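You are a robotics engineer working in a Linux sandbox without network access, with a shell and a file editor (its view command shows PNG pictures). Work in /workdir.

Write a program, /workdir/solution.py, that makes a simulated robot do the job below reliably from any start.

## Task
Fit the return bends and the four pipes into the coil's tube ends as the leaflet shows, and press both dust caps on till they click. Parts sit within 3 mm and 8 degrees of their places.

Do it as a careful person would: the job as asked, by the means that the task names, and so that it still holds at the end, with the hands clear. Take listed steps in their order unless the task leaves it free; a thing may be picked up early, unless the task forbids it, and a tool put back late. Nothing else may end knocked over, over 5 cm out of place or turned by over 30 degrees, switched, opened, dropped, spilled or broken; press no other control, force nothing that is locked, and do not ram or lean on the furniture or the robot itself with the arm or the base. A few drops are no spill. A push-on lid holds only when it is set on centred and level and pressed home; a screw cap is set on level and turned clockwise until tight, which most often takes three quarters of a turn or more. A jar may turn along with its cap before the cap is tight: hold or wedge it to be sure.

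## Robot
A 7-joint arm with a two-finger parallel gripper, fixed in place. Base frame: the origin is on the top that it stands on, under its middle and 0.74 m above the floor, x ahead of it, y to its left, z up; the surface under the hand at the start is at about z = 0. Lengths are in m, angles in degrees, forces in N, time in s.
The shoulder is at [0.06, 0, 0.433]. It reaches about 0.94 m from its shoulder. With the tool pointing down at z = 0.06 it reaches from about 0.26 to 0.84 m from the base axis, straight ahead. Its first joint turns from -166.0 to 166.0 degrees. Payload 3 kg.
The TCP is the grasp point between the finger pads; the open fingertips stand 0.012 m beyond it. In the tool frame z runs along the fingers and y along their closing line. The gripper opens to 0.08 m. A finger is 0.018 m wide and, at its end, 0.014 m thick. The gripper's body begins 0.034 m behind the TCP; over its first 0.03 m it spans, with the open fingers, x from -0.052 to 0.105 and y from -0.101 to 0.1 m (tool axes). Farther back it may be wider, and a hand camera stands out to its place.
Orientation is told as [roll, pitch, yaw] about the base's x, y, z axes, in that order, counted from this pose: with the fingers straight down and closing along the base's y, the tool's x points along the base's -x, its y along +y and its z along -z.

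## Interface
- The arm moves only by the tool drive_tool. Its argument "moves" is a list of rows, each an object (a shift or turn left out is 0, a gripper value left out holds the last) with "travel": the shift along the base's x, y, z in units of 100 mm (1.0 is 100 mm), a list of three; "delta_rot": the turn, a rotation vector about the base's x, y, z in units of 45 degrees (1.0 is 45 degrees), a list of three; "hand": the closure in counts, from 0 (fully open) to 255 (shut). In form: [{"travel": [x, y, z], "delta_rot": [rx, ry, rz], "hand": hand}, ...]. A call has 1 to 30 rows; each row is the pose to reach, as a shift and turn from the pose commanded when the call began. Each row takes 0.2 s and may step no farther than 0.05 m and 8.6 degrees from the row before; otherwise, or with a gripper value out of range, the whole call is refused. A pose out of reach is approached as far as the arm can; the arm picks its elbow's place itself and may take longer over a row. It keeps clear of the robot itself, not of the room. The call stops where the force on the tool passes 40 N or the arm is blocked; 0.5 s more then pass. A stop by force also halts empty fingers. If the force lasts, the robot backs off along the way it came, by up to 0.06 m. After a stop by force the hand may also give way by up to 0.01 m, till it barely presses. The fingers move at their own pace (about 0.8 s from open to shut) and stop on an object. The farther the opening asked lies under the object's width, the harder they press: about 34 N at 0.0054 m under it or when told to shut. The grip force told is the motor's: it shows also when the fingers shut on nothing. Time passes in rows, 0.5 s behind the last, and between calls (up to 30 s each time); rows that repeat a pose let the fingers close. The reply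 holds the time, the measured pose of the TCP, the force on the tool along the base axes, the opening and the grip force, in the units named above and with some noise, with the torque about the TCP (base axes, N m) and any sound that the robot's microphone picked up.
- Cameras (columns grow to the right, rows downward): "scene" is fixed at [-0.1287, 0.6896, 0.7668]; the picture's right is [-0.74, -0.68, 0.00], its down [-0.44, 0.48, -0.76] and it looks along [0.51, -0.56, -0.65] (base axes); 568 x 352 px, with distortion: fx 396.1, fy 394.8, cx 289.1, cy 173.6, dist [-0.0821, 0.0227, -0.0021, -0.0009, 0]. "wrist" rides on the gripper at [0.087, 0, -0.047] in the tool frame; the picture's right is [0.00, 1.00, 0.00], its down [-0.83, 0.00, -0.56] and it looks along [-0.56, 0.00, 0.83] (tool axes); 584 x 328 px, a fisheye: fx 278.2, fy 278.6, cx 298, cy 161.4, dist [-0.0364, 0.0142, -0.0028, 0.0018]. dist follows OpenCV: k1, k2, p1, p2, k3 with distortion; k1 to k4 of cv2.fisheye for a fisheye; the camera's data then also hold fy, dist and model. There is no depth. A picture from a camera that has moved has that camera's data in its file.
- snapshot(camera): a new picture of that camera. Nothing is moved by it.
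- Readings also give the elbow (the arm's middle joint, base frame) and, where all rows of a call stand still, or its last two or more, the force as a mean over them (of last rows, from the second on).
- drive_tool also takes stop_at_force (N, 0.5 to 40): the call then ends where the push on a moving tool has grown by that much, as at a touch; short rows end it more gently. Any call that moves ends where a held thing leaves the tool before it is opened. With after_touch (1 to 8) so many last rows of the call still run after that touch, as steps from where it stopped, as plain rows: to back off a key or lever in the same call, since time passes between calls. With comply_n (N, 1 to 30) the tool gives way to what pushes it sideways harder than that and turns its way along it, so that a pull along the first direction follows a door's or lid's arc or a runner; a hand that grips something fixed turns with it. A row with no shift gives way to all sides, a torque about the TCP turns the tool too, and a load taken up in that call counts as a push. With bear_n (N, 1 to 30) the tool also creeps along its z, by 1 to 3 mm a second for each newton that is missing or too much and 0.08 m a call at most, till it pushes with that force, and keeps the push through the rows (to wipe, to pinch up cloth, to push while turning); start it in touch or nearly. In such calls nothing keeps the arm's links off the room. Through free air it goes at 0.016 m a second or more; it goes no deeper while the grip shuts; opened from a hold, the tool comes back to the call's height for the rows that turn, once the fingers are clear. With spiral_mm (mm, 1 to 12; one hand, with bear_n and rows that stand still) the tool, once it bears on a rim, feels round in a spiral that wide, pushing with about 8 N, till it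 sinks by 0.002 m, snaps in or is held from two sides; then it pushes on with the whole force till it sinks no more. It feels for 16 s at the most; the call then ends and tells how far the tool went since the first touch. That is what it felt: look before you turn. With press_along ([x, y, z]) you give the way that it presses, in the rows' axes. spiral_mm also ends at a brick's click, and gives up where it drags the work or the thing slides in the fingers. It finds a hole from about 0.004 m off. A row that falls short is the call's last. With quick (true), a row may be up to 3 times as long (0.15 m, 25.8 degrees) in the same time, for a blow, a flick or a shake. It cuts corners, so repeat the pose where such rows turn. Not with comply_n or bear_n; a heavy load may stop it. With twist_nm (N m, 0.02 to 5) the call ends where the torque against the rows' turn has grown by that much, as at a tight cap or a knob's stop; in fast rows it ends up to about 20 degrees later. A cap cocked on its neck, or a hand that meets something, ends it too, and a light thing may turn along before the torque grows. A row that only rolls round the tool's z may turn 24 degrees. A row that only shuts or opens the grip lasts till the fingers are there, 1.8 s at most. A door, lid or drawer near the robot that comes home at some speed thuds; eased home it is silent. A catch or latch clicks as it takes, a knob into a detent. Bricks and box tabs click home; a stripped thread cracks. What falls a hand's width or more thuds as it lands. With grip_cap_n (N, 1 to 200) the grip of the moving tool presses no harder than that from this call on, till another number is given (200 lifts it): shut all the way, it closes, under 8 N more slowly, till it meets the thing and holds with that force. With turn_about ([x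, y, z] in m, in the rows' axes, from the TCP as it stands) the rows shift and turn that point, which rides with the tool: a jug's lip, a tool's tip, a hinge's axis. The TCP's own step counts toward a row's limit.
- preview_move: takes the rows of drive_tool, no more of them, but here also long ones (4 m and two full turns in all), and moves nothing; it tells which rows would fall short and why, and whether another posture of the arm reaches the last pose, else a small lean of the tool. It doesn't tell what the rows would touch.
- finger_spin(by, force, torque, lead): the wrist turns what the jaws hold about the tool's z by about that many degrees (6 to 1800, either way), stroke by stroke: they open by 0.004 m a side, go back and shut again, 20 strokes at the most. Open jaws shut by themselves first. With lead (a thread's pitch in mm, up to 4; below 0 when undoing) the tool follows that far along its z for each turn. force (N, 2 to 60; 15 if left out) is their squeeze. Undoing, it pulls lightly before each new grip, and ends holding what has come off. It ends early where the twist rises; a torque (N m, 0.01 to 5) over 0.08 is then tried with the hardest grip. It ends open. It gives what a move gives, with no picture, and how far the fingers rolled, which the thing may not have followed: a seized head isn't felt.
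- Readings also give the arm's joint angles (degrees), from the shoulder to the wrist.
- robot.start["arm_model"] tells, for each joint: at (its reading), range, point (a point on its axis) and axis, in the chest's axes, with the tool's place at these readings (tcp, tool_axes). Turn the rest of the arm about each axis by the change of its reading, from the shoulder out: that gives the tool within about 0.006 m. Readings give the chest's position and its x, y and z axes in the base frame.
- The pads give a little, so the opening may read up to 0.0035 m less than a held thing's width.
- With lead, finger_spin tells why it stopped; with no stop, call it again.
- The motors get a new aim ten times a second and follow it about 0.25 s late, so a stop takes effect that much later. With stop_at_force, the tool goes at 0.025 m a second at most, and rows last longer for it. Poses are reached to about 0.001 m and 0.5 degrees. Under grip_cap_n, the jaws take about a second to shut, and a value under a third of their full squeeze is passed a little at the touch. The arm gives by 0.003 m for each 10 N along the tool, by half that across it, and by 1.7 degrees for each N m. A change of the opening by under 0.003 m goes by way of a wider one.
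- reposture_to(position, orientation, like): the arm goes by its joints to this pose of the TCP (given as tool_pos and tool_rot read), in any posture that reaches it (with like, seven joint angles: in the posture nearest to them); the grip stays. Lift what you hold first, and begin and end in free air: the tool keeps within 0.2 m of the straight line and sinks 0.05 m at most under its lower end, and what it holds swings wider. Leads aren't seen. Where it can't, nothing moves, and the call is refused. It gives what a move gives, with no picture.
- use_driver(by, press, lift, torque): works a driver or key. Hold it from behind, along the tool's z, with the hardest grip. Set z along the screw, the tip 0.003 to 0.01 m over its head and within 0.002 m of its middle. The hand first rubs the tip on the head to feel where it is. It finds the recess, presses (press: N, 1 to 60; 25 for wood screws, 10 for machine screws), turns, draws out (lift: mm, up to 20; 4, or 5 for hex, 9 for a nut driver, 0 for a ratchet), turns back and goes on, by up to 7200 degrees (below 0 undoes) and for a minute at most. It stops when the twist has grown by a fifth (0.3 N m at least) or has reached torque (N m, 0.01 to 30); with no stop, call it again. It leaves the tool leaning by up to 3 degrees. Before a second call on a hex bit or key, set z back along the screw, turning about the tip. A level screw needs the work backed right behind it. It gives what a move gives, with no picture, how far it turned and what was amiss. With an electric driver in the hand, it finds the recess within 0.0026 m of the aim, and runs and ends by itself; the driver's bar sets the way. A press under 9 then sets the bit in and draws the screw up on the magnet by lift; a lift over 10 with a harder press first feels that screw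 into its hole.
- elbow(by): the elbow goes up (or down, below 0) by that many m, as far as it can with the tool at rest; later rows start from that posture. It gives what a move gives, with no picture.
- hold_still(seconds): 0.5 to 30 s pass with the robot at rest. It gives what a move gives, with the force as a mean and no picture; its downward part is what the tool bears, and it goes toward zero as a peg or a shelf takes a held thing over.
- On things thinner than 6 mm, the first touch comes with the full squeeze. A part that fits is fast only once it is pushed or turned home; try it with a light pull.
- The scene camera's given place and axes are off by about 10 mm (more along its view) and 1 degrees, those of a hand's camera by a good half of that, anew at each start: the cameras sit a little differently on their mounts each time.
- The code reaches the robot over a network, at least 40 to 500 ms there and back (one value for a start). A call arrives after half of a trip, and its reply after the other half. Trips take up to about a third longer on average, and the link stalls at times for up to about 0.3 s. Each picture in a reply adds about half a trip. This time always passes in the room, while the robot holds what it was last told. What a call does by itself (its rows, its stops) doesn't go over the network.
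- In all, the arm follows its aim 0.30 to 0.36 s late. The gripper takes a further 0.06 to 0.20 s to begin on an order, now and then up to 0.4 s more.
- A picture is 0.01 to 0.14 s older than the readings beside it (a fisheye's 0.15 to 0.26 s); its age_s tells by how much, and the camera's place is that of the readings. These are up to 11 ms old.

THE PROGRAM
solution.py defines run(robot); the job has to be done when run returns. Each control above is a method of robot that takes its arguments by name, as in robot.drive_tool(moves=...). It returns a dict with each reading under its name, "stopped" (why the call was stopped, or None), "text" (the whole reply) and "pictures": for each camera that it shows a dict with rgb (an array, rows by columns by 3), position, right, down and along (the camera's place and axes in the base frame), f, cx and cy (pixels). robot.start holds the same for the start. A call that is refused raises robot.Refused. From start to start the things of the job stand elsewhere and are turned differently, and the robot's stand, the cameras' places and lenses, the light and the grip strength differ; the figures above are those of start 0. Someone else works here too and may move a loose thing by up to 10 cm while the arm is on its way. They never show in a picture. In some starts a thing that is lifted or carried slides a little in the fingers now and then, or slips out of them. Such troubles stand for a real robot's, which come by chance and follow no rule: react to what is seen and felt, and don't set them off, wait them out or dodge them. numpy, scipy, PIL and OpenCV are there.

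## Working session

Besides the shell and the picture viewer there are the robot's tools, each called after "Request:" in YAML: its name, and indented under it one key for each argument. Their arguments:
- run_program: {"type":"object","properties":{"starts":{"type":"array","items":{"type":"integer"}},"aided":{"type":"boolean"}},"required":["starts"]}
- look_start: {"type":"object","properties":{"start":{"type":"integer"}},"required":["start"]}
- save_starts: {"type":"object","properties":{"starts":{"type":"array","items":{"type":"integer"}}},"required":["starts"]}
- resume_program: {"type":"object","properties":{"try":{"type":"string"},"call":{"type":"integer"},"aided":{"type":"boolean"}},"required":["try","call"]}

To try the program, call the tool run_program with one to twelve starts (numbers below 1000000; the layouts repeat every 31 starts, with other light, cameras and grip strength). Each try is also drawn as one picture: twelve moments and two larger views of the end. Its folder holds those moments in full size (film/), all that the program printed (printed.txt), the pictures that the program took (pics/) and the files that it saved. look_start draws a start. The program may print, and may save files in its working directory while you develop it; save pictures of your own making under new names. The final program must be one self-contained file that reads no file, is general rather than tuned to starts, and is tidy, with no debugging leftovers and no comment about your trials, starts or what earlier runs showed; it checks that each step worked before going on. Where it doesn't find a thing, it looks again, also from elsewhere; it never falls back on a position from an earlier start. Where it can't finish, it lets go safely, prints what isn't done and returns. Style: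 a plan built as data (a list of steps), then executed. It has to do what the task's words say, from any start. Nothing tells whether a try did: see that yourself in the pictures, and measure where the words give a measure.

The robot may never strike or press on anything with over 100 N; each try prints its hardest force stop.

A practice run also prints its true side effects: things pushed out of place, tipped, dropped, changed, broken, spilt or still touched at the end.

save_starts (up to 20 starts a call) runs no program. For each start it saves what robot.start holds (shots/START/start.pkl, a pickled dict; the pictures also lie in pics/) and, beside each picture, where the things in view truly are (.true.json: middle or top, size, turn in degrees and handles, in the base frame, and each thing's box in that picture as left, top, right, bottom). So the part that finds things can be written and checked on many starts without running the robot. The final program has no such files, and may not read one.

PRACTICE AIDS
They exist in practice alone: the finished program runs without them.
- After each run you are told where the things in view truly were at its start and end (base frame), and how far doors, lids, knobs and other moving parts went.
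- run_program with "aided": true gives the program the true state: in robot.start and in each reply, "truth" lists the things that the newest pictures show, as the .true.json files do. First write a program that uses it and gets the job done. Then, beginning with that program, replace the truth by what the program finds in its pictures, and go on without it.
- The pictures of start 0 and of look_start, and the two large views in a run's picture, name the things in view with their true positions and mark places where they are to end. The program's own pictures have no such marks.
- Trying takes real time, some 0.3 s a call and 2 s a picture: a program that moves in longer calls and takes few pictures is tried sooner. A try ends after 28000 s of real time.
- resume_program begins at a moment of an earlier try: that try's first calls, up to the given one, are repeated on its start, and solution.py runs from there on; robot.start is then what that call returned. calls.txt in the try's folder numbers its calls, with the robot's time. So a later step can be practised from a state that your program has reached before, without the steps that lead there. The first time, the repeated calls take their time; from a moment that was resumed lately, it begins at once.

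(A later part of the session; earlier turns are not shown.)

```bash
cd /workdir && ls && wc -l src/* && cat build.sh && cat src/a_geom.py src/b_model.py src/c_kin.py
```

```text
brief.py
build.sh
cal0.pkl
cam.py
dev.py
dev_survey.py
dev_x.py
dl.py
e1.py
e2.py
ed.py
hard.py
hv.py
last.sh
lay.py
m1.py
m2.py
m3.py
m4.py
m5.py
mont.py
o1.txt
o2.txt
off.py
pics
runs
shots
sol.py
solution.py
src
start0
t1.py
t2.py
t3.py
t8.py
t9.py
tab.py
v0.py
why.py
wide.py
xlib.py
xlib2.py
xlib3.py
   90 src/a_geom.py
  193 src/b_model.py
  155 src/c_kin.py
  191 src/d_room.py
  380 src/e_vision.py
  104 src/f_arm.py
  182 src/g_look.py
  178 src/h_plan.py
  289 src/i_job.py
 1762 total
# usage: build.sh [extra files]; no args = final program
cat src/*.py "$@" > solution.py; cat src/*.py > sol.py; python3 -c "import ast;ast.parse(open('solution.py').read()); import sol"
"""Pipes a coil: ten return bends, four pipes and two dust caps, in the leaflet's order."""
from dataclasses import dataclass, field, replace

import cv2
import numpy as np
from scipy import ndimage
from scipy.sparse.csgraph import dijkstra
from scipy.spatial.transform import Rotation

# ---------------------------------------------------------------- poses

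X, Y, Z = np.eye(3)
DOWN = np.diag([-1.0, 1.0, -1.0])


def dot(a, b):
    return np.einsum("...i,...i", a, b)


def length(v):
    return np.sqrt(dot(v, v))


def unit(v):
    return v / (length(v)[..., None] + 1e-12)


def turn(axis, degrees):
    return Rotation.from_rotvec(np.multiply.outer(np.radians(degrees), axis)).as_matrix()


def pose(position=(0, 0, 0), axes=np.eye(3)):
    """A 4x4 pose, or a stack of them."""
    position, axes = np.asarray(position, float), np.asarray(axes, float)
    T = np.zeros(np.broadcast_shapes(position.shape[:-1], axes.shape[:-2]) + (4, 4))
    T[..., :3, :3], T[..., :3, 3], T[..., 3, 3] = axes, position, 1
    return T


def inv(T):
    return np.linalg.inv(T)


def apply(T, points):
    points = np.asarray(points, float)
    if points.ndim == 1:
        return T[..., :3, :3] @ points + T[..., :3, 3]
    return points @ np.swapaxes(T[..., :3, :3], -1, -2) + T[..., None, :3, 3]


def shifted(T, shift):
    return pose(shift) @ T


def nudged(T, change):
    """T moved in its own axes by a shift and a rotation vector."""
    return T @ pose(change[..., :3], Rotation.from_rotvec(change[..., 3:]).as_matrix())


def rotvec(A, B):
    """The turn from pose A to pose B about the base axes, in degrees."""
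    return Rotation.from_matrix(B[..., :3, :3] @ np.swapaxes(A[..., :3, :3], -1, -2)).as_rotvec(degrees=True)


def apart(A, B):
    return length(A[..., :3, 3] - B[..., :3, 3]), length(rotvec(A, B))


def between(A, B, shares):
    shares = np.asarray(shares, float)[:, None]
    spin = Rotation.from_rotvec(shares * rotvec(A, B), degrees=True).as_matrix()
    return pose(A[:3, 3] + shares * (B[:3, 3] - A[:3, 3]), spin @ A[:3, :3])


def angle(a, b):
    return np.degrees(np.arccos(np.clip(dot(unit(a), unit(b)), -1, 1)))


def heading(v):
    return np.degrees(np.arctan2(v[..., 1], v[..., 0]))


def grid(*axes):
    return np.stack(np.meshgrid(*axes, indexing="ij"), -1).reshape(-1, len(axes))


def shortfall(value, least, ample):
    """0 where the value is ample, rising to 1 at the least allowed, and infinite below that."""
    return np.where(value >= least, np.clip((ample - value) / (ample - least), 0, 1) ** 2, np.inf)


# ---------------------------------------------------------------- the coil and its parts
# The bench frame lies on the bench under the coil's middle: x towards the cards, y to the left.

PITCH, ROW_SPACING = 0.03175, 0.0275
RIM_Z, SEAT_Z, CAP_SEAT_Z = 0.0736, 0.062, 0.116
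FRONT, BACK = -0.5, 0.5
RACK_Z, STAND_FOOT_Z = 0.012, 0.006
CARD_SLOPE, CARD_TOP, WALL_X = 1.96, 0.27, 0.4
PAD_Z = 0.003  # the middle of the finger pads, along the tool's z


def both_sides(low, high):
    return [(low, high), ((low[0], -high[1], low[2]), (high[0], -low[1], high[2]))]


BRACKETS = both_sides((-0.029, 0.203, 0), (0.029, 0.218, 0.026))
STANDS = both_sides((0.03, 0.362, 0), (0.12, 0.398, 0.016))
FIXTURES = ([((-0.051, -0.227, 0), (0.051, 0.227, 0.008)), ((-0.03, -0.203, 0), (0.03, 0.203, 0.056))]
            + BRACKETS + STANDS + both_sides((-0.04, 0.263, 0), (0.16, 0.325, RACK_Z)))


def tube(row, column, z=RIM_Z):
    return np.array([row * ROW_SPACING, (column - 5.5 - row / 2) * PITCH, z])


def ring(radius, z, flats=0):
    a = np.radians(np.arange(0, 360, 15))
    if flats:
        radius = radius / np.cos(a % (2 * np.pi / flats) - np.pi / flats)
    return np.c_[radius * np.cos(a), radius * np.sin(a), np.full(len(a), z)] / 1000


def loft(rings):
    """Convex pieces between successive rings."""
    return np.array([np.r_[a, b] for a, b in zip(rings, rings[1:]) if np.abs(a.mean(0) - b.mean(0)).max() > 1e-5])


def lathe(*profile):
    return loft([ring(*point) for point in profile])


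def arch(degrees):
    return pose(0.022 * Z, turn(Y, -degrees)) @ pose(PITCH / 2 * X)


@dataclass(eq=False)
class Grasp:
    tool: np.ndarray  # the tool's pose in the part's frame
    width: float
    cost: float = 0.0
    contact: tuple = (0, 0, PAD_Z)  # where the pads bear, in the tool frame
    spare: float = 1.0  # by how much the fingers may open beyond the width
    aligns: bool = False  # the closing fingers turn a standing part into line
    inserts: bool = True


def grasps(spot, yaws, tilts, depths, width, cost=0.0, across=0.0, **traits):
    """Grasps that close across a spot, lean about their closing line and hold it at some depth of the pads."""
    return [Grasp(pose(spot, turn(Z, yaw) @ turn(Y, tilt) @ DOWN) @ inv(pose(contact)), width,
                  cost + min(abs(tilt), 60) / 45 + ((contact[2] - PAD_Z) / 0.006) ** 2, contact, **traits)
            for yaw in yaws for tilt in tilts for contact in [(across * np.sign(tilt), 0, depth) for depth in depths]]


def either_way(*angles):
    return [*angles, *np.negative(angles)]


def pinches():
    """Grasps round the outside of a lying bend, from a leg's end to the arch."""
    flat = pose(axes=turn(X, -90))
    return [replace(grasp, tool=flat @ grasp.tool)
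            for side in (1, -1)
            for yaw, x, z, width in ((60, 0.0015, 0.0165, 0.052), (45, 0.0032, 0.0187, 0.053),
                                     (30, 0.0055, 0.0205, 0.052), (0, 0.007, 0.022, 0.044))
            for grasp in grasps((side * x, -z, 0), (-side * yaw, 180 - side * yaw), range(-45, 46, 15),
                                [0.008, 0.0105], width, 2.0, inserts=False)]


@dataclass(eq=False)
class Kind:
    name: str
    count: int
    pieces: np.ndarray  # its shape as convex pieces, the foot at the origin
    balls: np.ndarray  # its shape as balls: x, y, z, radius
    symmetry: int  # a turn about its z by this many degrees changes nothing
    rests: list  # its stable poses on a level top, from upright to the most awkward
    grasps: list

    @property
    def middle(self):
        return np.average(self.balls[:, :3], 0, self.balls[:, 3] ** 2)


TUBES = np.array([tube(row, column) for row in (FRONT, BACK) for column in range(12)])
TUBE_END = lathe((6.05, -17.5), (6.4, -12), (6.5, -3.6), (8.7, -0.3), (8.7, 0))
LEG = lathe((6, 0), (6, 11), (6, 22))
BEND = Kind(
    "return bend", 10,
    np.r_[LEG + PITCH / 2 * X, LEG - PITCH / 2 * X, loft([apply(arch(a), ring(6, 0)) for a in range(0, 181, 15)])],
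    np.array([(side * PITCH / 2, 0, z, 0.006) for side in (1, -1) for z in (0.005, 0.011, 0.017)]
             + [(*arch(a)[:3, 3], 0.006) for a in np.linspace(0, 180, 9)]),
    180, [pose(), pose((0, 0.022, 0.006), turn(X, 90))],
    grasps((0, 0, 0.0235), (90, 270), range(-40, 41, 10), [PAD_Z, 0.007], 0.0438)
    + grasps((0, 0, 0.021), (90, 270), range(-80, 81, 5), [0.008, 0.0105], 0.0438)
    + grasps((0, 0, 0.021), (90, 270), either_way(40, 45, 50, 55, 60), [0.0085], 0.0438, across=0.0055)
    + grasps((0, 0, 0.016), (90, 270), either_way(90, 105, 120), [0.008, 0.0105], 0.0438, inserts=False)
    + grasps((0, 0, 0.028), (90, 270), (-20, 0, 20), [0.0105], 0.0412, 3.0, inserts=False)
    + grasps((0, 0, 0.0375), (0, 180), range(-45, 46, 15), [PAD_Z, 0.007], 0.012, 0.9, aligns=True)
    + [grasp for side in (1, -1) for grasp in
       grasps((side * 0.015, 0, 0.031), (0, 180), range(-30, 31, 15), [0.005], 0.012, 2.0)
       + grasps((side * 0.009, 0, 0.035), (0, 180), (-35, 0, 35), [0.008], 0.012, 2.0, aligns=True, inserts=False)
       + grasps((side * PITCH / 2, 0, 0.011), (90, 270), either_way(60, 75, 90, 105, 120), [0.008, 0.0105], 0.012, 2.0,
                spare=0.007, inserts=False)]
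    + pinches())
SHANK_GRASPS = (grasps((0, 0, 0.031), (90, 270), either_way(65, 75, 90, 105), [0.0095], 0.012, 1.0)
                + grasps((0, 0, 0.031), (90, 270), either_way(40, 45, 50, 55), [0.0085], 0.012, 1.0, across=0.0055))
OUTLET = Kind(
    "outlet pipe", 2,
    lathe((6, 0), (6, 15), (6, 30), (6, 45), (8, 45, 6), (8, 53, 6), (7.5, 53), (7.5, 65), (6, 67)),
    np.array([(0, 0, z, 0.006 if z < 0.047 else 0.0075) for z in np.linspace(0.005, 0.061, 10)]),
    60, [pose(), pose((0, 0.035, 0.006), turn(X, 87.5))],
    grasps((0, 0, 0.049), range(0, 360, 60), range(-45, 46, 15), [PAD_Z], 0.016)
    + grasps((0, 0, 0.06), range(0, 360, 60), either_way(35, 45, 55), [0.007], 0.016, 1.0)
    + grasps((0, 0, 0.062), range(30, 360, 60), either_way(35, 45, 55), [0.008], 0.015, 2.0)
    + SHANK_GRASPS)
INLET = Kind(
    "thin inlet pipe", 2,
    lathe((6, 0), (6, 13), (6, 26), (6, 40), (2.3, 50), (2.3, 62), (2.3, 73), (1.3, 76)),
    np.array([(0, 0, z, 0.006) for z in np.linspace(0.005, 0.039, 7)]
             + [(0, 0, z, 0.0025) for z in np.linspace(0.048, 0.074, 6)]),
    30, [pose(), pose((0, 0.03, 0.006), turn(X, 90))],
    grasps((0, 0, 0.04), range(0, 360, 30), (-15, 0, 15), [0.004], 0.012)
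    + grasps((0, 0, 0.036), range(0, 360, 30), either_way(30, 45, 55), [PAD_Z, 0.008], 0.012)
    + SHANK_GRASPS)
CAP = Kind(
    "dust cap", 2, lathe((10.6, 0), (10.6, 15.6)),
    np.array([(*point, 0.005) for z in (4.5, 11.1) for point in ring(6, z)[::3]]),
    30, [pose(), pose((0, 0.008, 0.0106), turn(X, 90)), pose(0.0156 * Z, turn(X, 180))],
    grasps((0, 0, 0.012), range(0, 360, 30), range(-45, 46, 15), [PAD_Z, 0.006], 0.021)
    + grasps((0, 0, 0.0135), range(0, 360, 30), range(-45, 46, 15), [0.009], 0.021, 2.0, inserts=False)
    + grasps((0, 0, 0.009), (90, 270), either_way(45, 55, 65, 75, 90), [0.0075], 0.021, 0.5)
    + grasps((0, 0, 0.006), range(0, 360, 30), either_way(135, 155, 175), [0.008], 0.021, across=0.002, inserts=False))
KINDS = [BEND, OUTLET, INLET, CAP]
STAND_HOLES = [(kind, (x, y, STAND_FOOT_Z)) for kind, x in ((INLET, 0.05), (OUTLET, 0.1)) for y in (-0.38, 0.38)]


@dataclass(eq=False)
class Place:
    name: str
    kind: Kind
    pose: np.ndarray  # in the bench frame


def bend_place(name, one, other):
    a, b = tube(*one, SEAT_Z), tube(*other, SEAT_Z)
    return Place(name, BEND, pose((a + b) / 2, turn(Z, heading(b - a))))


ENDS = (("right", 0), ("left", 11))
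ROW_PAIRS = list(enumerate((1, 3, 7, 9), 1))
TUBE_PLACES = (
    [bend_place(f"bend across the rows {n}", (FRONT, column), (BACK, column)) for n, column in ((1, 5), (2, 6))]
    + [bend_place(f"back-row bend {n}", (BACK, column), (BACK, column + 1)) for n, column in ROW_PAIRS]
    + [bend_place(f"front-row bend {n}", (FRONT, column), (FRONT, column + 1)) for n, column in ROW_PAIRS]
    + [Place(f"{end} outlet pipe", OUTLET, pose(tube(BACK, column, SEAT_Z))) for end, column in ENDS]
    + [Place(f"{end} inlet pipe", INLET, pose(tube(FRONT, column, SEAT_Z))) for end, column in ENDS])
CAP_PLACES = [Place(f"{end} dust cap", CAP, pose(tube(BACK, column, CAP_SEAT_Z))) for end, column in ENDS]
PLACES = TUBE_PLACES + CAP_PLACES


@dataclass(eq=False)
class Part:
    kind: Kind
    pose: np.ndarray  # in the base frame
    place: Place = None  # where it has been fitted

    @property
    def middle(self):
        return apply(self.pose, self.kind.middle)

    @property
    def pieces(self):
        return apply(self.pose, self.kind.pieces)

    @property
    def spine(self):
        return apply(self.pose, self.kind.balls[:, :3])

    @property
    def in_stand(self):
        return self.kind in (OUTLET, INLET) and self.pose[2, 2] > 0.9 and self.pose[2, 3] < 0.02


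# ---------------------------------------------------------------- the arm's geometry

SHOULDER = np.array([0.06, 0.0, 0.433])
UPPER_ARM, FOREARM, ELBOW_CRANK, WRIST_CRANK, WRIST_TO_TCP = 0.316, 0.384, 0.0825, 0.088, 0.207
LINKS = [pose(a * X, turn(X, alpha)) @ pose(d * Z)
         for a, d, alpha in [(0, 0, 0), (0, 0, -90), (0, UPPER_ARM, 90), (ELBOW_CRANK, 0, 90),
                             (-ELBOW_CRANK, FOREARM, -90), (0, 0, 90), (WRIST_CRANK, 0, 90)]]
# A link's angle is SIGN * the joint's reading + ZERO.
SIGN = np.array([1, 1, 1, -1, 1, -1, 1])
ZERO = np.array([0, 0, 0, 0, 0, 180, 180])
LOW, HIGH = np.array([(-164, 164), (-99, 99), (-164, 164), (6, 174), (-164, 164), (-33, 179), (-209, 119)], float).T
# Balls that fill the forearm, the wrist and the hand: (link, x, y, z, radius).
BALLS = np.array(
    [(3, 0, 0, z, 0.06) for z in (-0.05, 0.05)] + [(3, -0.0825, 0.08, 0, 0.06)]
    + [(4, 0, 0, -0.23, 0.06), (4, 0, 0.05, -0.17, 0.045), (4, 0, 0.075, -0.12, 0.035),
       (4, 0, 0.085, -0.07, 0.035), (4, 0, 0.08, 0, 0.05), (4, 0, 0.035, 0, 0.05)]
    + [(5, 0, 0, 0, 0.05), (5, 0.045, 0, 0, 0.05), (5, 0.088, 0.038, 0, 0.047)]
    + [(6, 0, 0, z, 0.046) for z in (0, 0.035, 0.075)] + [(6, 0, -0.062, 0.085, 0.028), (6, 0, 0.07, 0.095, 0.02)]
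    + [(6, 0, y, z, 0.025) for y in np.linspace(-0.08, 0.08, 7) for z in (0.125, 0.153)]
    + [(6, 0.09, 0, 0.148, 0.022), (6, 0.06, 0, 0.13, 0.014), (6, -0.038, 0, 0.14, 0.022)])
PEDESTAL = ((-0.2, -0.14, 0.07), (0.15, 0.21, 0.1))
# The robot's foot, trunk and camera pole: (one end, other end, radius).
TRUNK = [((0.06, 0, 0.11), (0.06, 0, 0.16), 0.078), ((0.06, 0, 0.16), (0.06, 0, 0.433), 0.062),
         ((0.0, 0, 0.13), (-0.02, 0, 0.13), 0.085), ((-0.16, 0.16, 0), (-0.16, 0.16, 1.5), 0.028)]


def link_poses(q):
    spin = np.radians(SIGN * q + ZERO)[:, :, None]
    cos, sin, T, poses = np.cos(spin), np.sin(spin), np.tile(pose(SHOULDER), (len(q), 1, 1)), []
    for k, link in enumerate(LINKS):
        T = (T.reshape(-1, 4) @ link).reshape(-1, 4, 4)
        x, y = T[:, :, 0].copy(), T[:, :, 1].copy()
        T[:, :, 0], T[:, :, 1] = x * cos[:, k] + y * sin[:, k], y * cos[:, k] - x * sin[:, k]
        poses.append(T)
    return poses


def tool_pose(q):
    return link_poses(np.atleast_2d(q))[-1] @ pose(WRIST_TO_TCP * Z)


def postures(T, swings):
    """The four joint sets (NaN where there is none) that reach T, for each swing of the wrist round the tool."""
    a, d3, d5 = ELBOW_CRANK, UPPER_ARM, FOREARM
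    t7 = np.radians(swings - heading(-apply(inv(T), SHOULDER)))[:, None]
    x6 = T[..., :3, 0] * np.cos(t7) - T[..., :3, 1] * np.sin(t7)
    y6 = np.broadcast_to(-T[..., :3, 2], x6.shape)
    z6 = np.cross(x6, y6)
    reach = T[..., :3, 3] + WRIST_TO_TCP * y6 - WRIST_CRANK * x6 - SHOULDER
    along, across = d3 * d5 - a * a, a * (d3 + d5)
    rx, ry = dot(reach, x6), dot(reach, y6)
    with np.errstate(invalid="ignore"):
        cosine = (dot(reach, reach) - 2 * a * a - d3 ** 2 - d5 ** 2) / (2 * np.hypot(along, across))
        t4 = -np.arctan2(across, along) - np.arccos(cosine)
        c4, s4 = np.cos(t4)[:, None], np.sin(t4)[:, None]
        vx, vy = a * c4 + d3 * s4 - a, d5 - a * s4 + d3 * c4
        spread = np.arccos(vy[:, 0] / np.hypot(rx, ry))
    found = []
    for t6 in (np.arctan2(rx, ry) + spread, np.arctan2(rx, ry) - spread):
        y4 = x6 * np.sin(t6)[:, None] + y6 * np.cos(t6)[:, None]
        x4 = (reach - vy * y4) / vx
        z4 = np.cross(x4, y4)
        t5 = np.arctan2(dot(z6, x4), dot(z6, z4))
        x3, z3 = x4 * c4 - y4 * s4, x4 * s4 + y4 * c4
        t1, t2 = np.arctan2(z3[:, 1], z3[:, 0]), np.arccos(np.clip(z3[:, 2], -1, 1))
        t3 = np.arctan2(-z4[:, 2], -x3[:, 2])
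        found += [np.c_[t1, t2, t3, t4, t5, t6, t7], np.c_[t1 + np.pi, -t2, t3 + np.pi, t4, t5, t6, t7]]
    middle = (LOW + HIGH) / 2
    return ((np.degrees(np.stack(found, 1)) - ZERO) * SIGN - middle + 180) % 360 - 180 + middle


def follow(q, T):
    """The postures that q become when the tool moves a short way to T with the least joint motion."""
    for _ in range(4):
        links = np.stack(link_poses(q), 1)
        tool = links[:, -1] @ pose(WRIST_TO_TCP * Z)
        axes = links[:, :, :3, 2] * SIGN[:, None]
        rates = np.concatenate([np.cross(axes, tool[:, None, :3, 3] - links[:, :, :3, 3]), axes], 2)
        spin = np.cross(tool[:, :3, :3], T[None, :3, :3], axis=1).sum(2) / 2
        error = np.c_[T[:3, 3] - tool[:, :3, 3], spin][:, :, None]
        q = q + np.degrees(rates @ np.linalg.solve(rates.swapaxes(1, 2) @ rates + 1e-5 * np.eye(6), error))[:, :, 0]
    return q, np.abs(error).max((1, 2)) < 0.002


def box_distance(points, low, high):
    outside = np.maximum(np.subtract(low, points), points - np.asarray(high))
    return length(np.maximum(outside, 0))


def rod_distance(points, a, b):
    way, offset = np.subtract(b, a), points - np.asarray(a)
    return length(offset - np.clip(dot(offset, way) / dot(way, way), 0, 1)[..., None] * way)


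def base_distance(points):
    """How far points of the hand are from where the robot stops them short of its pedestal and its trunk."""
    return np.min([box_distance(points, *PEDESTAL) - 0.003]
                  + [rod_distance(points, a, b) - r - 0.008 for a, b, r in TRUNK[:2]], 0)


def arm_balls(q):
    """Where the balls are in the postures q, and their least distance from the rest of the robot."""
    links = link_poses(q)
    balls = np.concatenate([apply(links[k], BALLS[BALLS[:, 0] == k, 1:4]) for k in range(3, 7)], 1)
    gaps = [box_distance(balls, *PEDESTAL)] + [rod_distance(balls, a, b) - r for a, b, r in TRUNK]
    gaps = [gap + 0.012 * (BALLS[:, 3] > 0.1) for gap in gaps]  # the hand's balls bulge out of it
    for link, a, b, r, first in [(1, (0, 0, -0.07), (0, 0, 0.07), 0.062, 4), (0, (0, 0, -0.13), (0, -0.06, 0), 0.062, 4),
                                 (1, (0, 0, 0.06), (0, -0.15, 0), 0.062, 5), (2, (0, 0, -0.2), (0, 0, -0.06), 0.06, 5),
                                 (4, (0, 0, -0.3), (0, 0, -0.22), 0.06, 6), (4, (0, 0.05, -0.18), (0, 0.085, -0.08), 0.032, 6)]:
        gap = rod_distance(balls, apply(links[link], a)[:, None], apply(links[link], b)[:, None]) - r
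        gaps.append(np.where(BALLS[:, 0] >= first, gap, 1))
    return balls, (np.min(gaps, 0) - BALLS[:, 4]).min(1)


def joint_room(q):
    return np.minimum(q - LOW, HIGH - q).min(-1)


def shell(low, high, spacing):
    """Points all over a box's faces."""
    points = grid(*[np.linspace(a, b, int(np.ceil((b - a) / spacing)) + 1) for a, b in zip(low, high)])
    return points[((points == low) | (points == high)).any(1)]


# The hand in the tool frame. FINGER is the left one, shut.
CAMERA_MOUNT = pose((0.087, 0, -0.047), turn(Y, -34.2) @ turn(Z, 90))
FINGER = shell((-0.009, 0, -0.036), (0.009, 0.014, 0.012), 0.0036)
FINGER[:, 0] *= np.interp(FINGER[:, 2], (-0.024, -0.005), (1.17, 1))
FINGER[:, 1] *= np.interp(FINGER[:, 2], (-0.024, -0.005), (1.85, 1))
BODY = np.r_[shell((-0.02, -0.101, -0.1), (0.02, 0.101, -0.036), 0.011),
             shell((-0.053, -0.017, -0.08), (-0.02, 0.017, -0.042), 0.011),
             apply(CAMERA_MOUNT, shell((-0.015, -0.015, -0.03), (0.015, 0.015, 0.001), 0.008)),
             apply(pose((0.02, 0, -0.095), turn(Y, -24)), shell((0, -0.008, -0.008), (0.075, 0.008, 0.008), 0.011)),
             shell((-0.028, -0.088, -0.145), (0.028, -0.04, -0.1), 0.016),
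             shell((-0.008, 0.04, -0.125), (0.008, 0.1, -0.1), 0.016),
             np.concatenate([ring(46, z) for z in range(-170, -99, 14)])]


def finger_points(gap):
    left = FINGER + np.multiply.outer(gap, Y / 2)[..., None, :]
    return np.concatenate([left, left * (1, -1, 1)], -2)


def hand_boxes(gap):
    boxes = [((-0.022, -0.103, -0.1), (0.022, 0.103, -0.033))]
    for thick, start, end in ((0.0155, -0.007, 0.0125), (0.022, -0.016, -0.005), (0.028, -0.036, -0.013)):
        boxes += both_sides((-0.0105, gap / 2 + 0.001, start), (0.0105, gap / 2 + thick, end))
    return boxes


def load_points(gap, held=None):
    """Points of the fingers and of the part that they hold."""
    return np.r_[finger_points(gap)[::5], held.pieces.reshape(-1, 3)[::5] if held else np.zeros((0, 3))]
```

```bash
cd /workdir && cat src/d_room.py src/f_arm.py
```

```text
# ---------------------------------------------------------------- room to move

MAP_CORNER, MAP_SIZE = np.array([-0.55, -0.8]), (1000, 1600)  # maps of the bench have 1 mm cells
MARGINS = np.array([0, 1, 2, 3, 5, 8, 13, 20])  # mm
RAISED = (-5, 0, 120, 0, 65)  # joints 2 to 6 with the hand high above the bench
SWINGS = np.r_[-180:-14:7.5, -10, -6, -3, -1, 0, 1, 3, 6, 10, 15:180:7.5]


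def corners(low, high):
    return grid(*zip(low, high))


@dataclass(eq=False)
class Bench:
    frame: np.ndarray
    card_foot: np.ndarray = field(default_factory=lambda: np.full(MAP_SIZE[1], 0.15))  # x for each map column
    bare: np.ndarray = field(default_factory=lambda: np.zeros((0, 3)))  # points well inside the bench top

    def local(self, points):
        return apply(inv(self.frame), points)

    def cells(self, points):
        local = self.local(points)
        rows, columns = [np.clip(np.rint((local[..., k] - MAP_CORNER[k]) * 1000).astype(int), 0, MAP_SIZE[k] - 1)
                         for k in (0, 1)]
        return rows, columns, local[..., 2]

    def heights(self, solids):
        """A map of the heights, in 0.1 mm, of the cards, the fixtures and further convex solids."""
        x, y = [MAP_CORNER[k] + np.arange(MAP_SIZE[k], dtype=np.float32) / 1000 for k in (0, 1)]
        cards = (np.clip((x[:, None] - self.card_foot) * CARD_SLOPE, 0, CARD_TOP) * 1e4).astype(np.int16)
        cards[(x[:, None] > WALL_X) | ((x[:, None] > WALL_X - 0.08) & (np.abs(y) > 0.6))] = 15000
        solids = ([corners(*box) for box in FIXTURES] + [TUBE_END[-1] + end for end in TUBES]
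                  + [self.local(solid) for solid in solids])
        tops = np.zeros(MAP_SIZE, np.int16)
        for solid in sorted(solids, key=lambda s: s[:, 2].max()):
            hull = cv2.convexHull(np.int32((solid[:, :2] - MAP_CORNER)[:, ::-1] * 16000))
            cv2.fillConvexPoly(tops, hull, int(solid[:, 2].max() * 1e4), shift=4)
        return np.maximum(tops, cards)


class Room:
    """Clearances of the hand and the arm among the fixtures and the given parts."""

    def __init__(self, bench, parts):
        self.bench = bench
        self.heights = bench.heights([piece for part in parts for piece in part.pieces])
        grown, layers = np.where(self.heights > 0, self.heights, np.int16(-1000)), []
        for mm in range(MARGINS[-1] + 1):
            if mm in MARGINS:
                layers.append(grown + np.int16(10 * mm))
            grown = cv2.dilate(grown, cv2.getStructuringElement((cv2.MORPH_CROSS, cv2.MORPH_RECT)[mm % 2], (3, 3)))
        self.layers = layers

    def height(self, points):
        return self.heights[self.bench.cells(points)[:2]] / 1e4

    def clearance(self, points):
        """For each set of points: its distance from the things on the bench (negative: it hits), and its height."""
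        rows, columns, z = self.bench.cells(points)
        gaps = np.full(len(points), MARGINS[-1] / 1000)
        sets, lowest = np.broadcast_to(np.arange(len(points))[:, None], z.shape), z.min(1)
        for layer, mm in zip(self.layers[::-1], [*MARGINS[-2::-1], -1]):
            within = z * 1e4 < layer[rows, columns]
            rows, columns, z, sets = rows[within], columns[within], z[within], sets[within]
            gaps[sets] = mm / 1000
        near = base_distance(points[:, ::40]).min(1) < 0.1
        gaps[near] = np.minimum(gaps[near], base_distance(points[near]).min(1))
        return gaps, lowest

    def crowding(self, points, margins):
        """For each set of points: how many come within each of the margins (mm) of something, all told."""
        rows, columns, z = self.bench.cells(points)
        gaps = 1000 * np.minimum(base_distance(points), z)
        return sum(((z * 1e4 < self.layers[list(MARGINS).index(mm)][rows, columns]) | (gaps < mm)).sum(1) ** 0.5
                   for mm in margins)

    def body_cost(self, tools):
        gap, height = self.clearance(apply(tools, BODY))
        return 2.5 * shortfall(np.minimum(gap, height), 0.003, 0.016)

    def finger_cost(self, tools, gaps):
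        gap, height = self.clearance(apply(tools, finger_points(gaps)))
        return 2.5 * shortfall(gap, 0, 0.004) + 0.5 * shortfall(height, 0.0005, 0.002)

    def hand_gap(self, tools, load):
        return np.minimum(*self.clearance(apply(tools, np.r_[BODY, load])))

    def arm_gaps(self, q):
        """The arm's distance from the robot itself, and that of its forearm and wrist from the room."""
        balls, own = arm_balls(q)
        arm = BALLS[:, 0] < 6
        p = self.bench.local(balls[:, arm])
        card = ((self.bench.card_foot.min() - p[..., 0]) * CARD_SLOPE + p[..., 2]) / np.hypot(CARD_SLOPE, 1)
        boxes = [((-0.03, -0.2, 0), (0.03, 0.2, 0.14))] + both_sides((0.04, 0.37, 0), (0.11, 0.39, 0.085))
        boxes += both_sides((WALL_X - 0.08, 0.6, 0), (WALL_X, 0.9, 2))
        gaps = [p[..., 2] - 0.03, WALL_X - p[..., 0], np.maximum(card, p[..., 2] - CARD_TOP)]
        return own, (np.min(gaps + [box_distance(p, *box) for box in boxes], 0) - BALLS[arm, 4]).min(1)

    def strain(self, q):
        """How awkward each posture is."""
        own, room = self.arm_gaps(q)
        elbow_room = np.minimum(2.5 * (HIGH[3] - q[:, 3]), (q[:, 3] - 30) / 2)
        other_room = np.delete(np.minimum(q - LOW, HIGH - q), 3, 1).min(1)
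        return (3 * shortfall(np.minimum(elbow_room, other_room), 2, 16) + 5 * shortfall(own, 0.012, 0.06)
                + 3 * shortfall(room, 0.01, 0.05) + 0.6 * (q[:, 2] / 90) ** 2 + 0.5 * (q[:, 4] / 90) ** 2)

    def ways_out(self, tool, load, plumb):
        """Straight shifts that take the hand from a pose into free air, each with how much tighter it gets."""
        up, lifts = unit(Z - tool[2, 1] * tool[:3, 1]), np.arange(0, 0.2, 0.012)
        for way in [Z] if plumb else turn(tool[:3, 1], np.array([0, -15, 15, -30, 30, -45, 45, -60, 60])) @ up:
            tools = shifted(tool, np.outer(lifts, way))
            body, carried = [np.minimum(*self.clearance(apply(tools, points))) for points in (BODY, load)]
            costs = np.maximum.accumulate(2.5 * shortfall(body, 0.002, 0.016)
                                          + np.where((carried < 0) & (lifts > 0.02), np.inf, 0))
            merit = np.minimum(body, carried) - 0.06 * lifts - (lifts * way[2] < 0.055) - np.isinf(costs)
            if merit.max() > 0:
                yield costs[merit.argmax()] - costs[0], lifts[merit.argmax()] * way

    def approach(self, tool, way_out, near):
        """The strain of the best straight move to a pose, and the posture in which that move begins."""
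        q = postures(tool, SWINGS).reshape(-1, 7)
        q = q[joint_room(q) > 0.8]
        cost = np.zeros(len(q))
        for share in np.linspace(0, 1, int(length(way_out) / 0.035) + 2):
            if not len(q):
                return np.inf, None
            higher, reached = follow(q, shifted(tool, share * way_out)) if share else (q, True)
            cost = np.maximum(cost, self.strain(higher) + shortfall(-np.abs(higher - q).max(1), -30, -10))
            keep = reached & np.isfinite(cost)
            q, cost = higher[keep], cost[keep]
        if not len(q):
            return np.inf, None
        cost = cost + np.abs(q - near).max(1) / 500
        return cost.min(), q[cost.argmin()]

    def route(self, start, goal, load, rng):
        """Postures through which straight joint moves lead from start to goal, or None."""
        def gaps(q):
            return np.c_[(*self.arm_gaps(q), self.hand_gap(shifted(tool_pose(q), -0.01 * Z), load))]

        ample = np.array([0.045, 0.03, 0.02])
        ends = np.array([start, goal])
        at_ends = gaps(ends) - 0.002
        floor = min(tool_pose(ends)[:, 2, 3].min() - 0.015, 0.18)

        def free(q):
            away = np.abs(q[:, None] - ends).max(2)[:, :, None]
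            needed = np.minimum((at_ends + np.maximum(away - 4, 0) * 0.0006).min(1), ample)
            return (gaps(q) >= needed).all(1) & (tool_pose(q)[:, 2, 3] > floor)

        def passable(a, b):
            return free(np.linspace(a, b, int(np.abs((b - a) / (2, 2, 2, 2, 4, 4, 6)).max()) + 2)).all()

        if passable(start, goal):
            return [goal]
        for spread in (0, 8, 20, 45):
            nodes = start + rng.choice([0, 0, 0.25, 0.5, 0.75, 1, 1], (120, 1)) * (goal - start)
            raised = np.c_[heading(tool_pose(nodes)[:, :3, 3] - SHOULDER), np.tile(RAISED, (120, 1)), nodes[:, 6]]
            nodes = nodes + rng.uniform(0.1, 1, (120, 1)) * (raised - nodes) + rng.normal(0, spread, (120, 7))
            nodes = np.clip(nodes, LOW + 4, HIGH - 4)
            nodes = np.r_[ends, nodes[free(nodes) & (nodes[:, 3] > 40)][:50]]
            lengths = length(nodes[:, None] - nodes) + 40
            lengths[0, 1] = lengths[1, 0] = 0
            checked = set()
            for _ in range(150):
                onward, path = dijkstra(lengths, indices=1, return_predecessors=True)[1], [0]
                while onward[path[-1]] >= 0:
                    path.append(onward[path[-1]])
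                if path[-1] != 1:
                    break
                for a, b in zip(path, path[1:]):
                    if (a, b) not in checked and not passable(nodes[a], nodes[b]):
                        lengths[a, b] = lengths[b, a] = 0
                        break
                    checked.add((a, b))
                else:
                    return list(nodes[path[1:]])
        return None

    def viewpoints(self, targets, distance, load, rng, tries=1500):
        """Easy postures in which the wrist camera looks at one of the targets from about that far."""
        cameras = (turn(Z, rng.uniform(0, 360, tries)) @ turn(X, 180 - 50 * np.sqrt(rng.uniform(0, 1, tries)))
                   @ turn(Z, rng.uniform(0, 360, tries)))
        eyes = rng.choice(targets, tries) - cameras[:, :, 2] * distance * rng.uniform(0.85, 1.2, (tries, 1))
        q = postures(pose(eyes, cameras @ turn(X, -6)) @ inv(CAMERA_MOUNT), rng.normal(0, 25, tries)).reshape(-1, 7)
        q = q[joint_room(q) > 4]
        q = q[(self.strain(q) < 0.3) & (angle(tool_pose(q)[:, :3, 2], -Z) < 50)][:300]
        return q[self.hand_gap(shifted(tool_pose(q), -0.03 * Z), load) >= 0.02]


# ---------------------------------------------------------------- moving


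class Setback(Exception):
    """Something did not go as planned, but may be tried again after a look round a point."""

    def __init__(self, what, around=None, radius=0.12):
        super().__init__(what)
        self.around, self.radius = around, radius


class Arm:
    """The robot's controls in absolute poses."""

    def __init__(self, robot):
        self.robot, self.sounds = robot, []
        self.note(robot.start)
        self.aim = self.tool

    def note(self, reply):
        spin = Rotation.from_euler("xyz", reply["tool_rot"], degrees=True).as_matrix()
        self.tool, self.q = pose(reply["tool_pos"], spin @ DOWN), np.array(reply["joint angles"])
        self.gap, self.squeeze, self.support = reply["finger_gap"], reply["grasp_force"], reply["contact_force"][2]
        if reply.get("heard"):
            self.sounds.append(str(reply["heard"]))

    @property
    def clicked(self):
        return any(word in sound for sound in self.sounds for word in ("snap", "click"))

    def arrive(self, reply, aim):
        """Notes a move's reply. Tells whether the move ran to its end."""
        self.note(reply)
        whole = not reply["stopped"] and "out of reach" not in reply["text"]
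        self.aim = aim if whole else self.tool
        return whole

    def rows(self, goal, step=0.015, rest=0):
        shift, spin = apart(self.aim, goal)
        count = min(int(max(shift / step, spin / 6)) + 1, 30 - rest)
        poses = between(self.aim, goal, np.minimum(np.arange(1, count + rest + 1) / count, 1))
        return [{"travel": (10 * (T[:3, 3] - self.aim[:3, 3])).tolist(),
                 "delta_rot": (rotvec(self.aim, T) / 45).tolist()} for T in poses]

    def reaches(self, goal):
        return "would fall short" not in self.robot.preview_move(moves=self.rows(goal))

    def line(self, goal, step=0.015, rest=0, **options):
        return self.arrive(self.robot.drive_tool(moves=self.rows(goal, step, rest), **options), goal)

    def ease_to(self, goal, offset):
        """Moves gently to a pose by way of an offset from it, taking up what the arm falls short. Tells if it got there."""
        aim = shifted(goal, offset)
        for target in (aim, goal):
            if not self.line(aim, rest=1, stop_at_force=8):
                return False
            for _ in range(2):
                if np.greater(apart(self.tool, target), (0.0006, 0.6)).any():
                    self.line(target @ inv(self.tool) @ self.aim, rest=1, stop_at_force=8)
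            aim = shifted(self.aim, -offset)
        return apart(self.tool, goal)[0] < 0.003

    def lower(self, depth, force):
        """Goes down by about that much, or as far as it takes till the tool bears on something."""
        for stretch in (depth + force / 4000, 0.003, 0.003, 0.003):
            whole = self.line(shifted(self.aim, -stretch * Z), step=0.002, rest=1, stop_at_force=force)
            if not whole or self.support > 2:
                return

    def feel_in(self, force):
        """Presses down, feeling round in a spiral for the hole."""
        reply = self.robot.drive_tool(moves=[{}] * 4, bear_n=force, spiral_mm=5, press_along=[0, 0, -1])
        self.note(reply)
        self.aim = self.tool

    def swing(self, q):
        goal = tool_pose(q)[0]
        angles = Rotation.from_matrix(goal[:3, :3] @ DOWN).as_euler("xyz", degrees=True)
        try:
            reply = self.robot.reposture_to(position=goal[:3, 3].tolist(), orientation=angles.tolist(), like=q.tolist())
        except self.robot.Refused:
            return False
        return self.arrive(reply, goal)

    def grip(self, gap):
        counts = int(round(255 * (1 - np.clip(gap / 0.08, 0, 1))))
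        self.arrive(self.robot.drive_tool(moves=[{"hand": counts}] * 2), self.aim)

    def wait(self, seconds=0.5):
        self.note(self.robot.hold_still(seconds=seconds))

    def picture(self):
        return self.robot.snapshot(camera="wrist")["pictures"]["wrist"]


def hops(start, goal):
    """A straight joint move, cut up until the tool stays near a straight line in each piece."""
    path = tool_pose(np.linspace(start, goal, 13))[:, :3, 3]
    sag = min(path[0, 2], path[-1, 2]) - path[:, 2].min()
    if sag < 0.03 and length(path - np.linspace(path[0], path[-1], 13)).max() < 0.13:
        return [goal]
    return hops(start, (start + goal) / 2) + hops((start + goal) / 2, goal)
```

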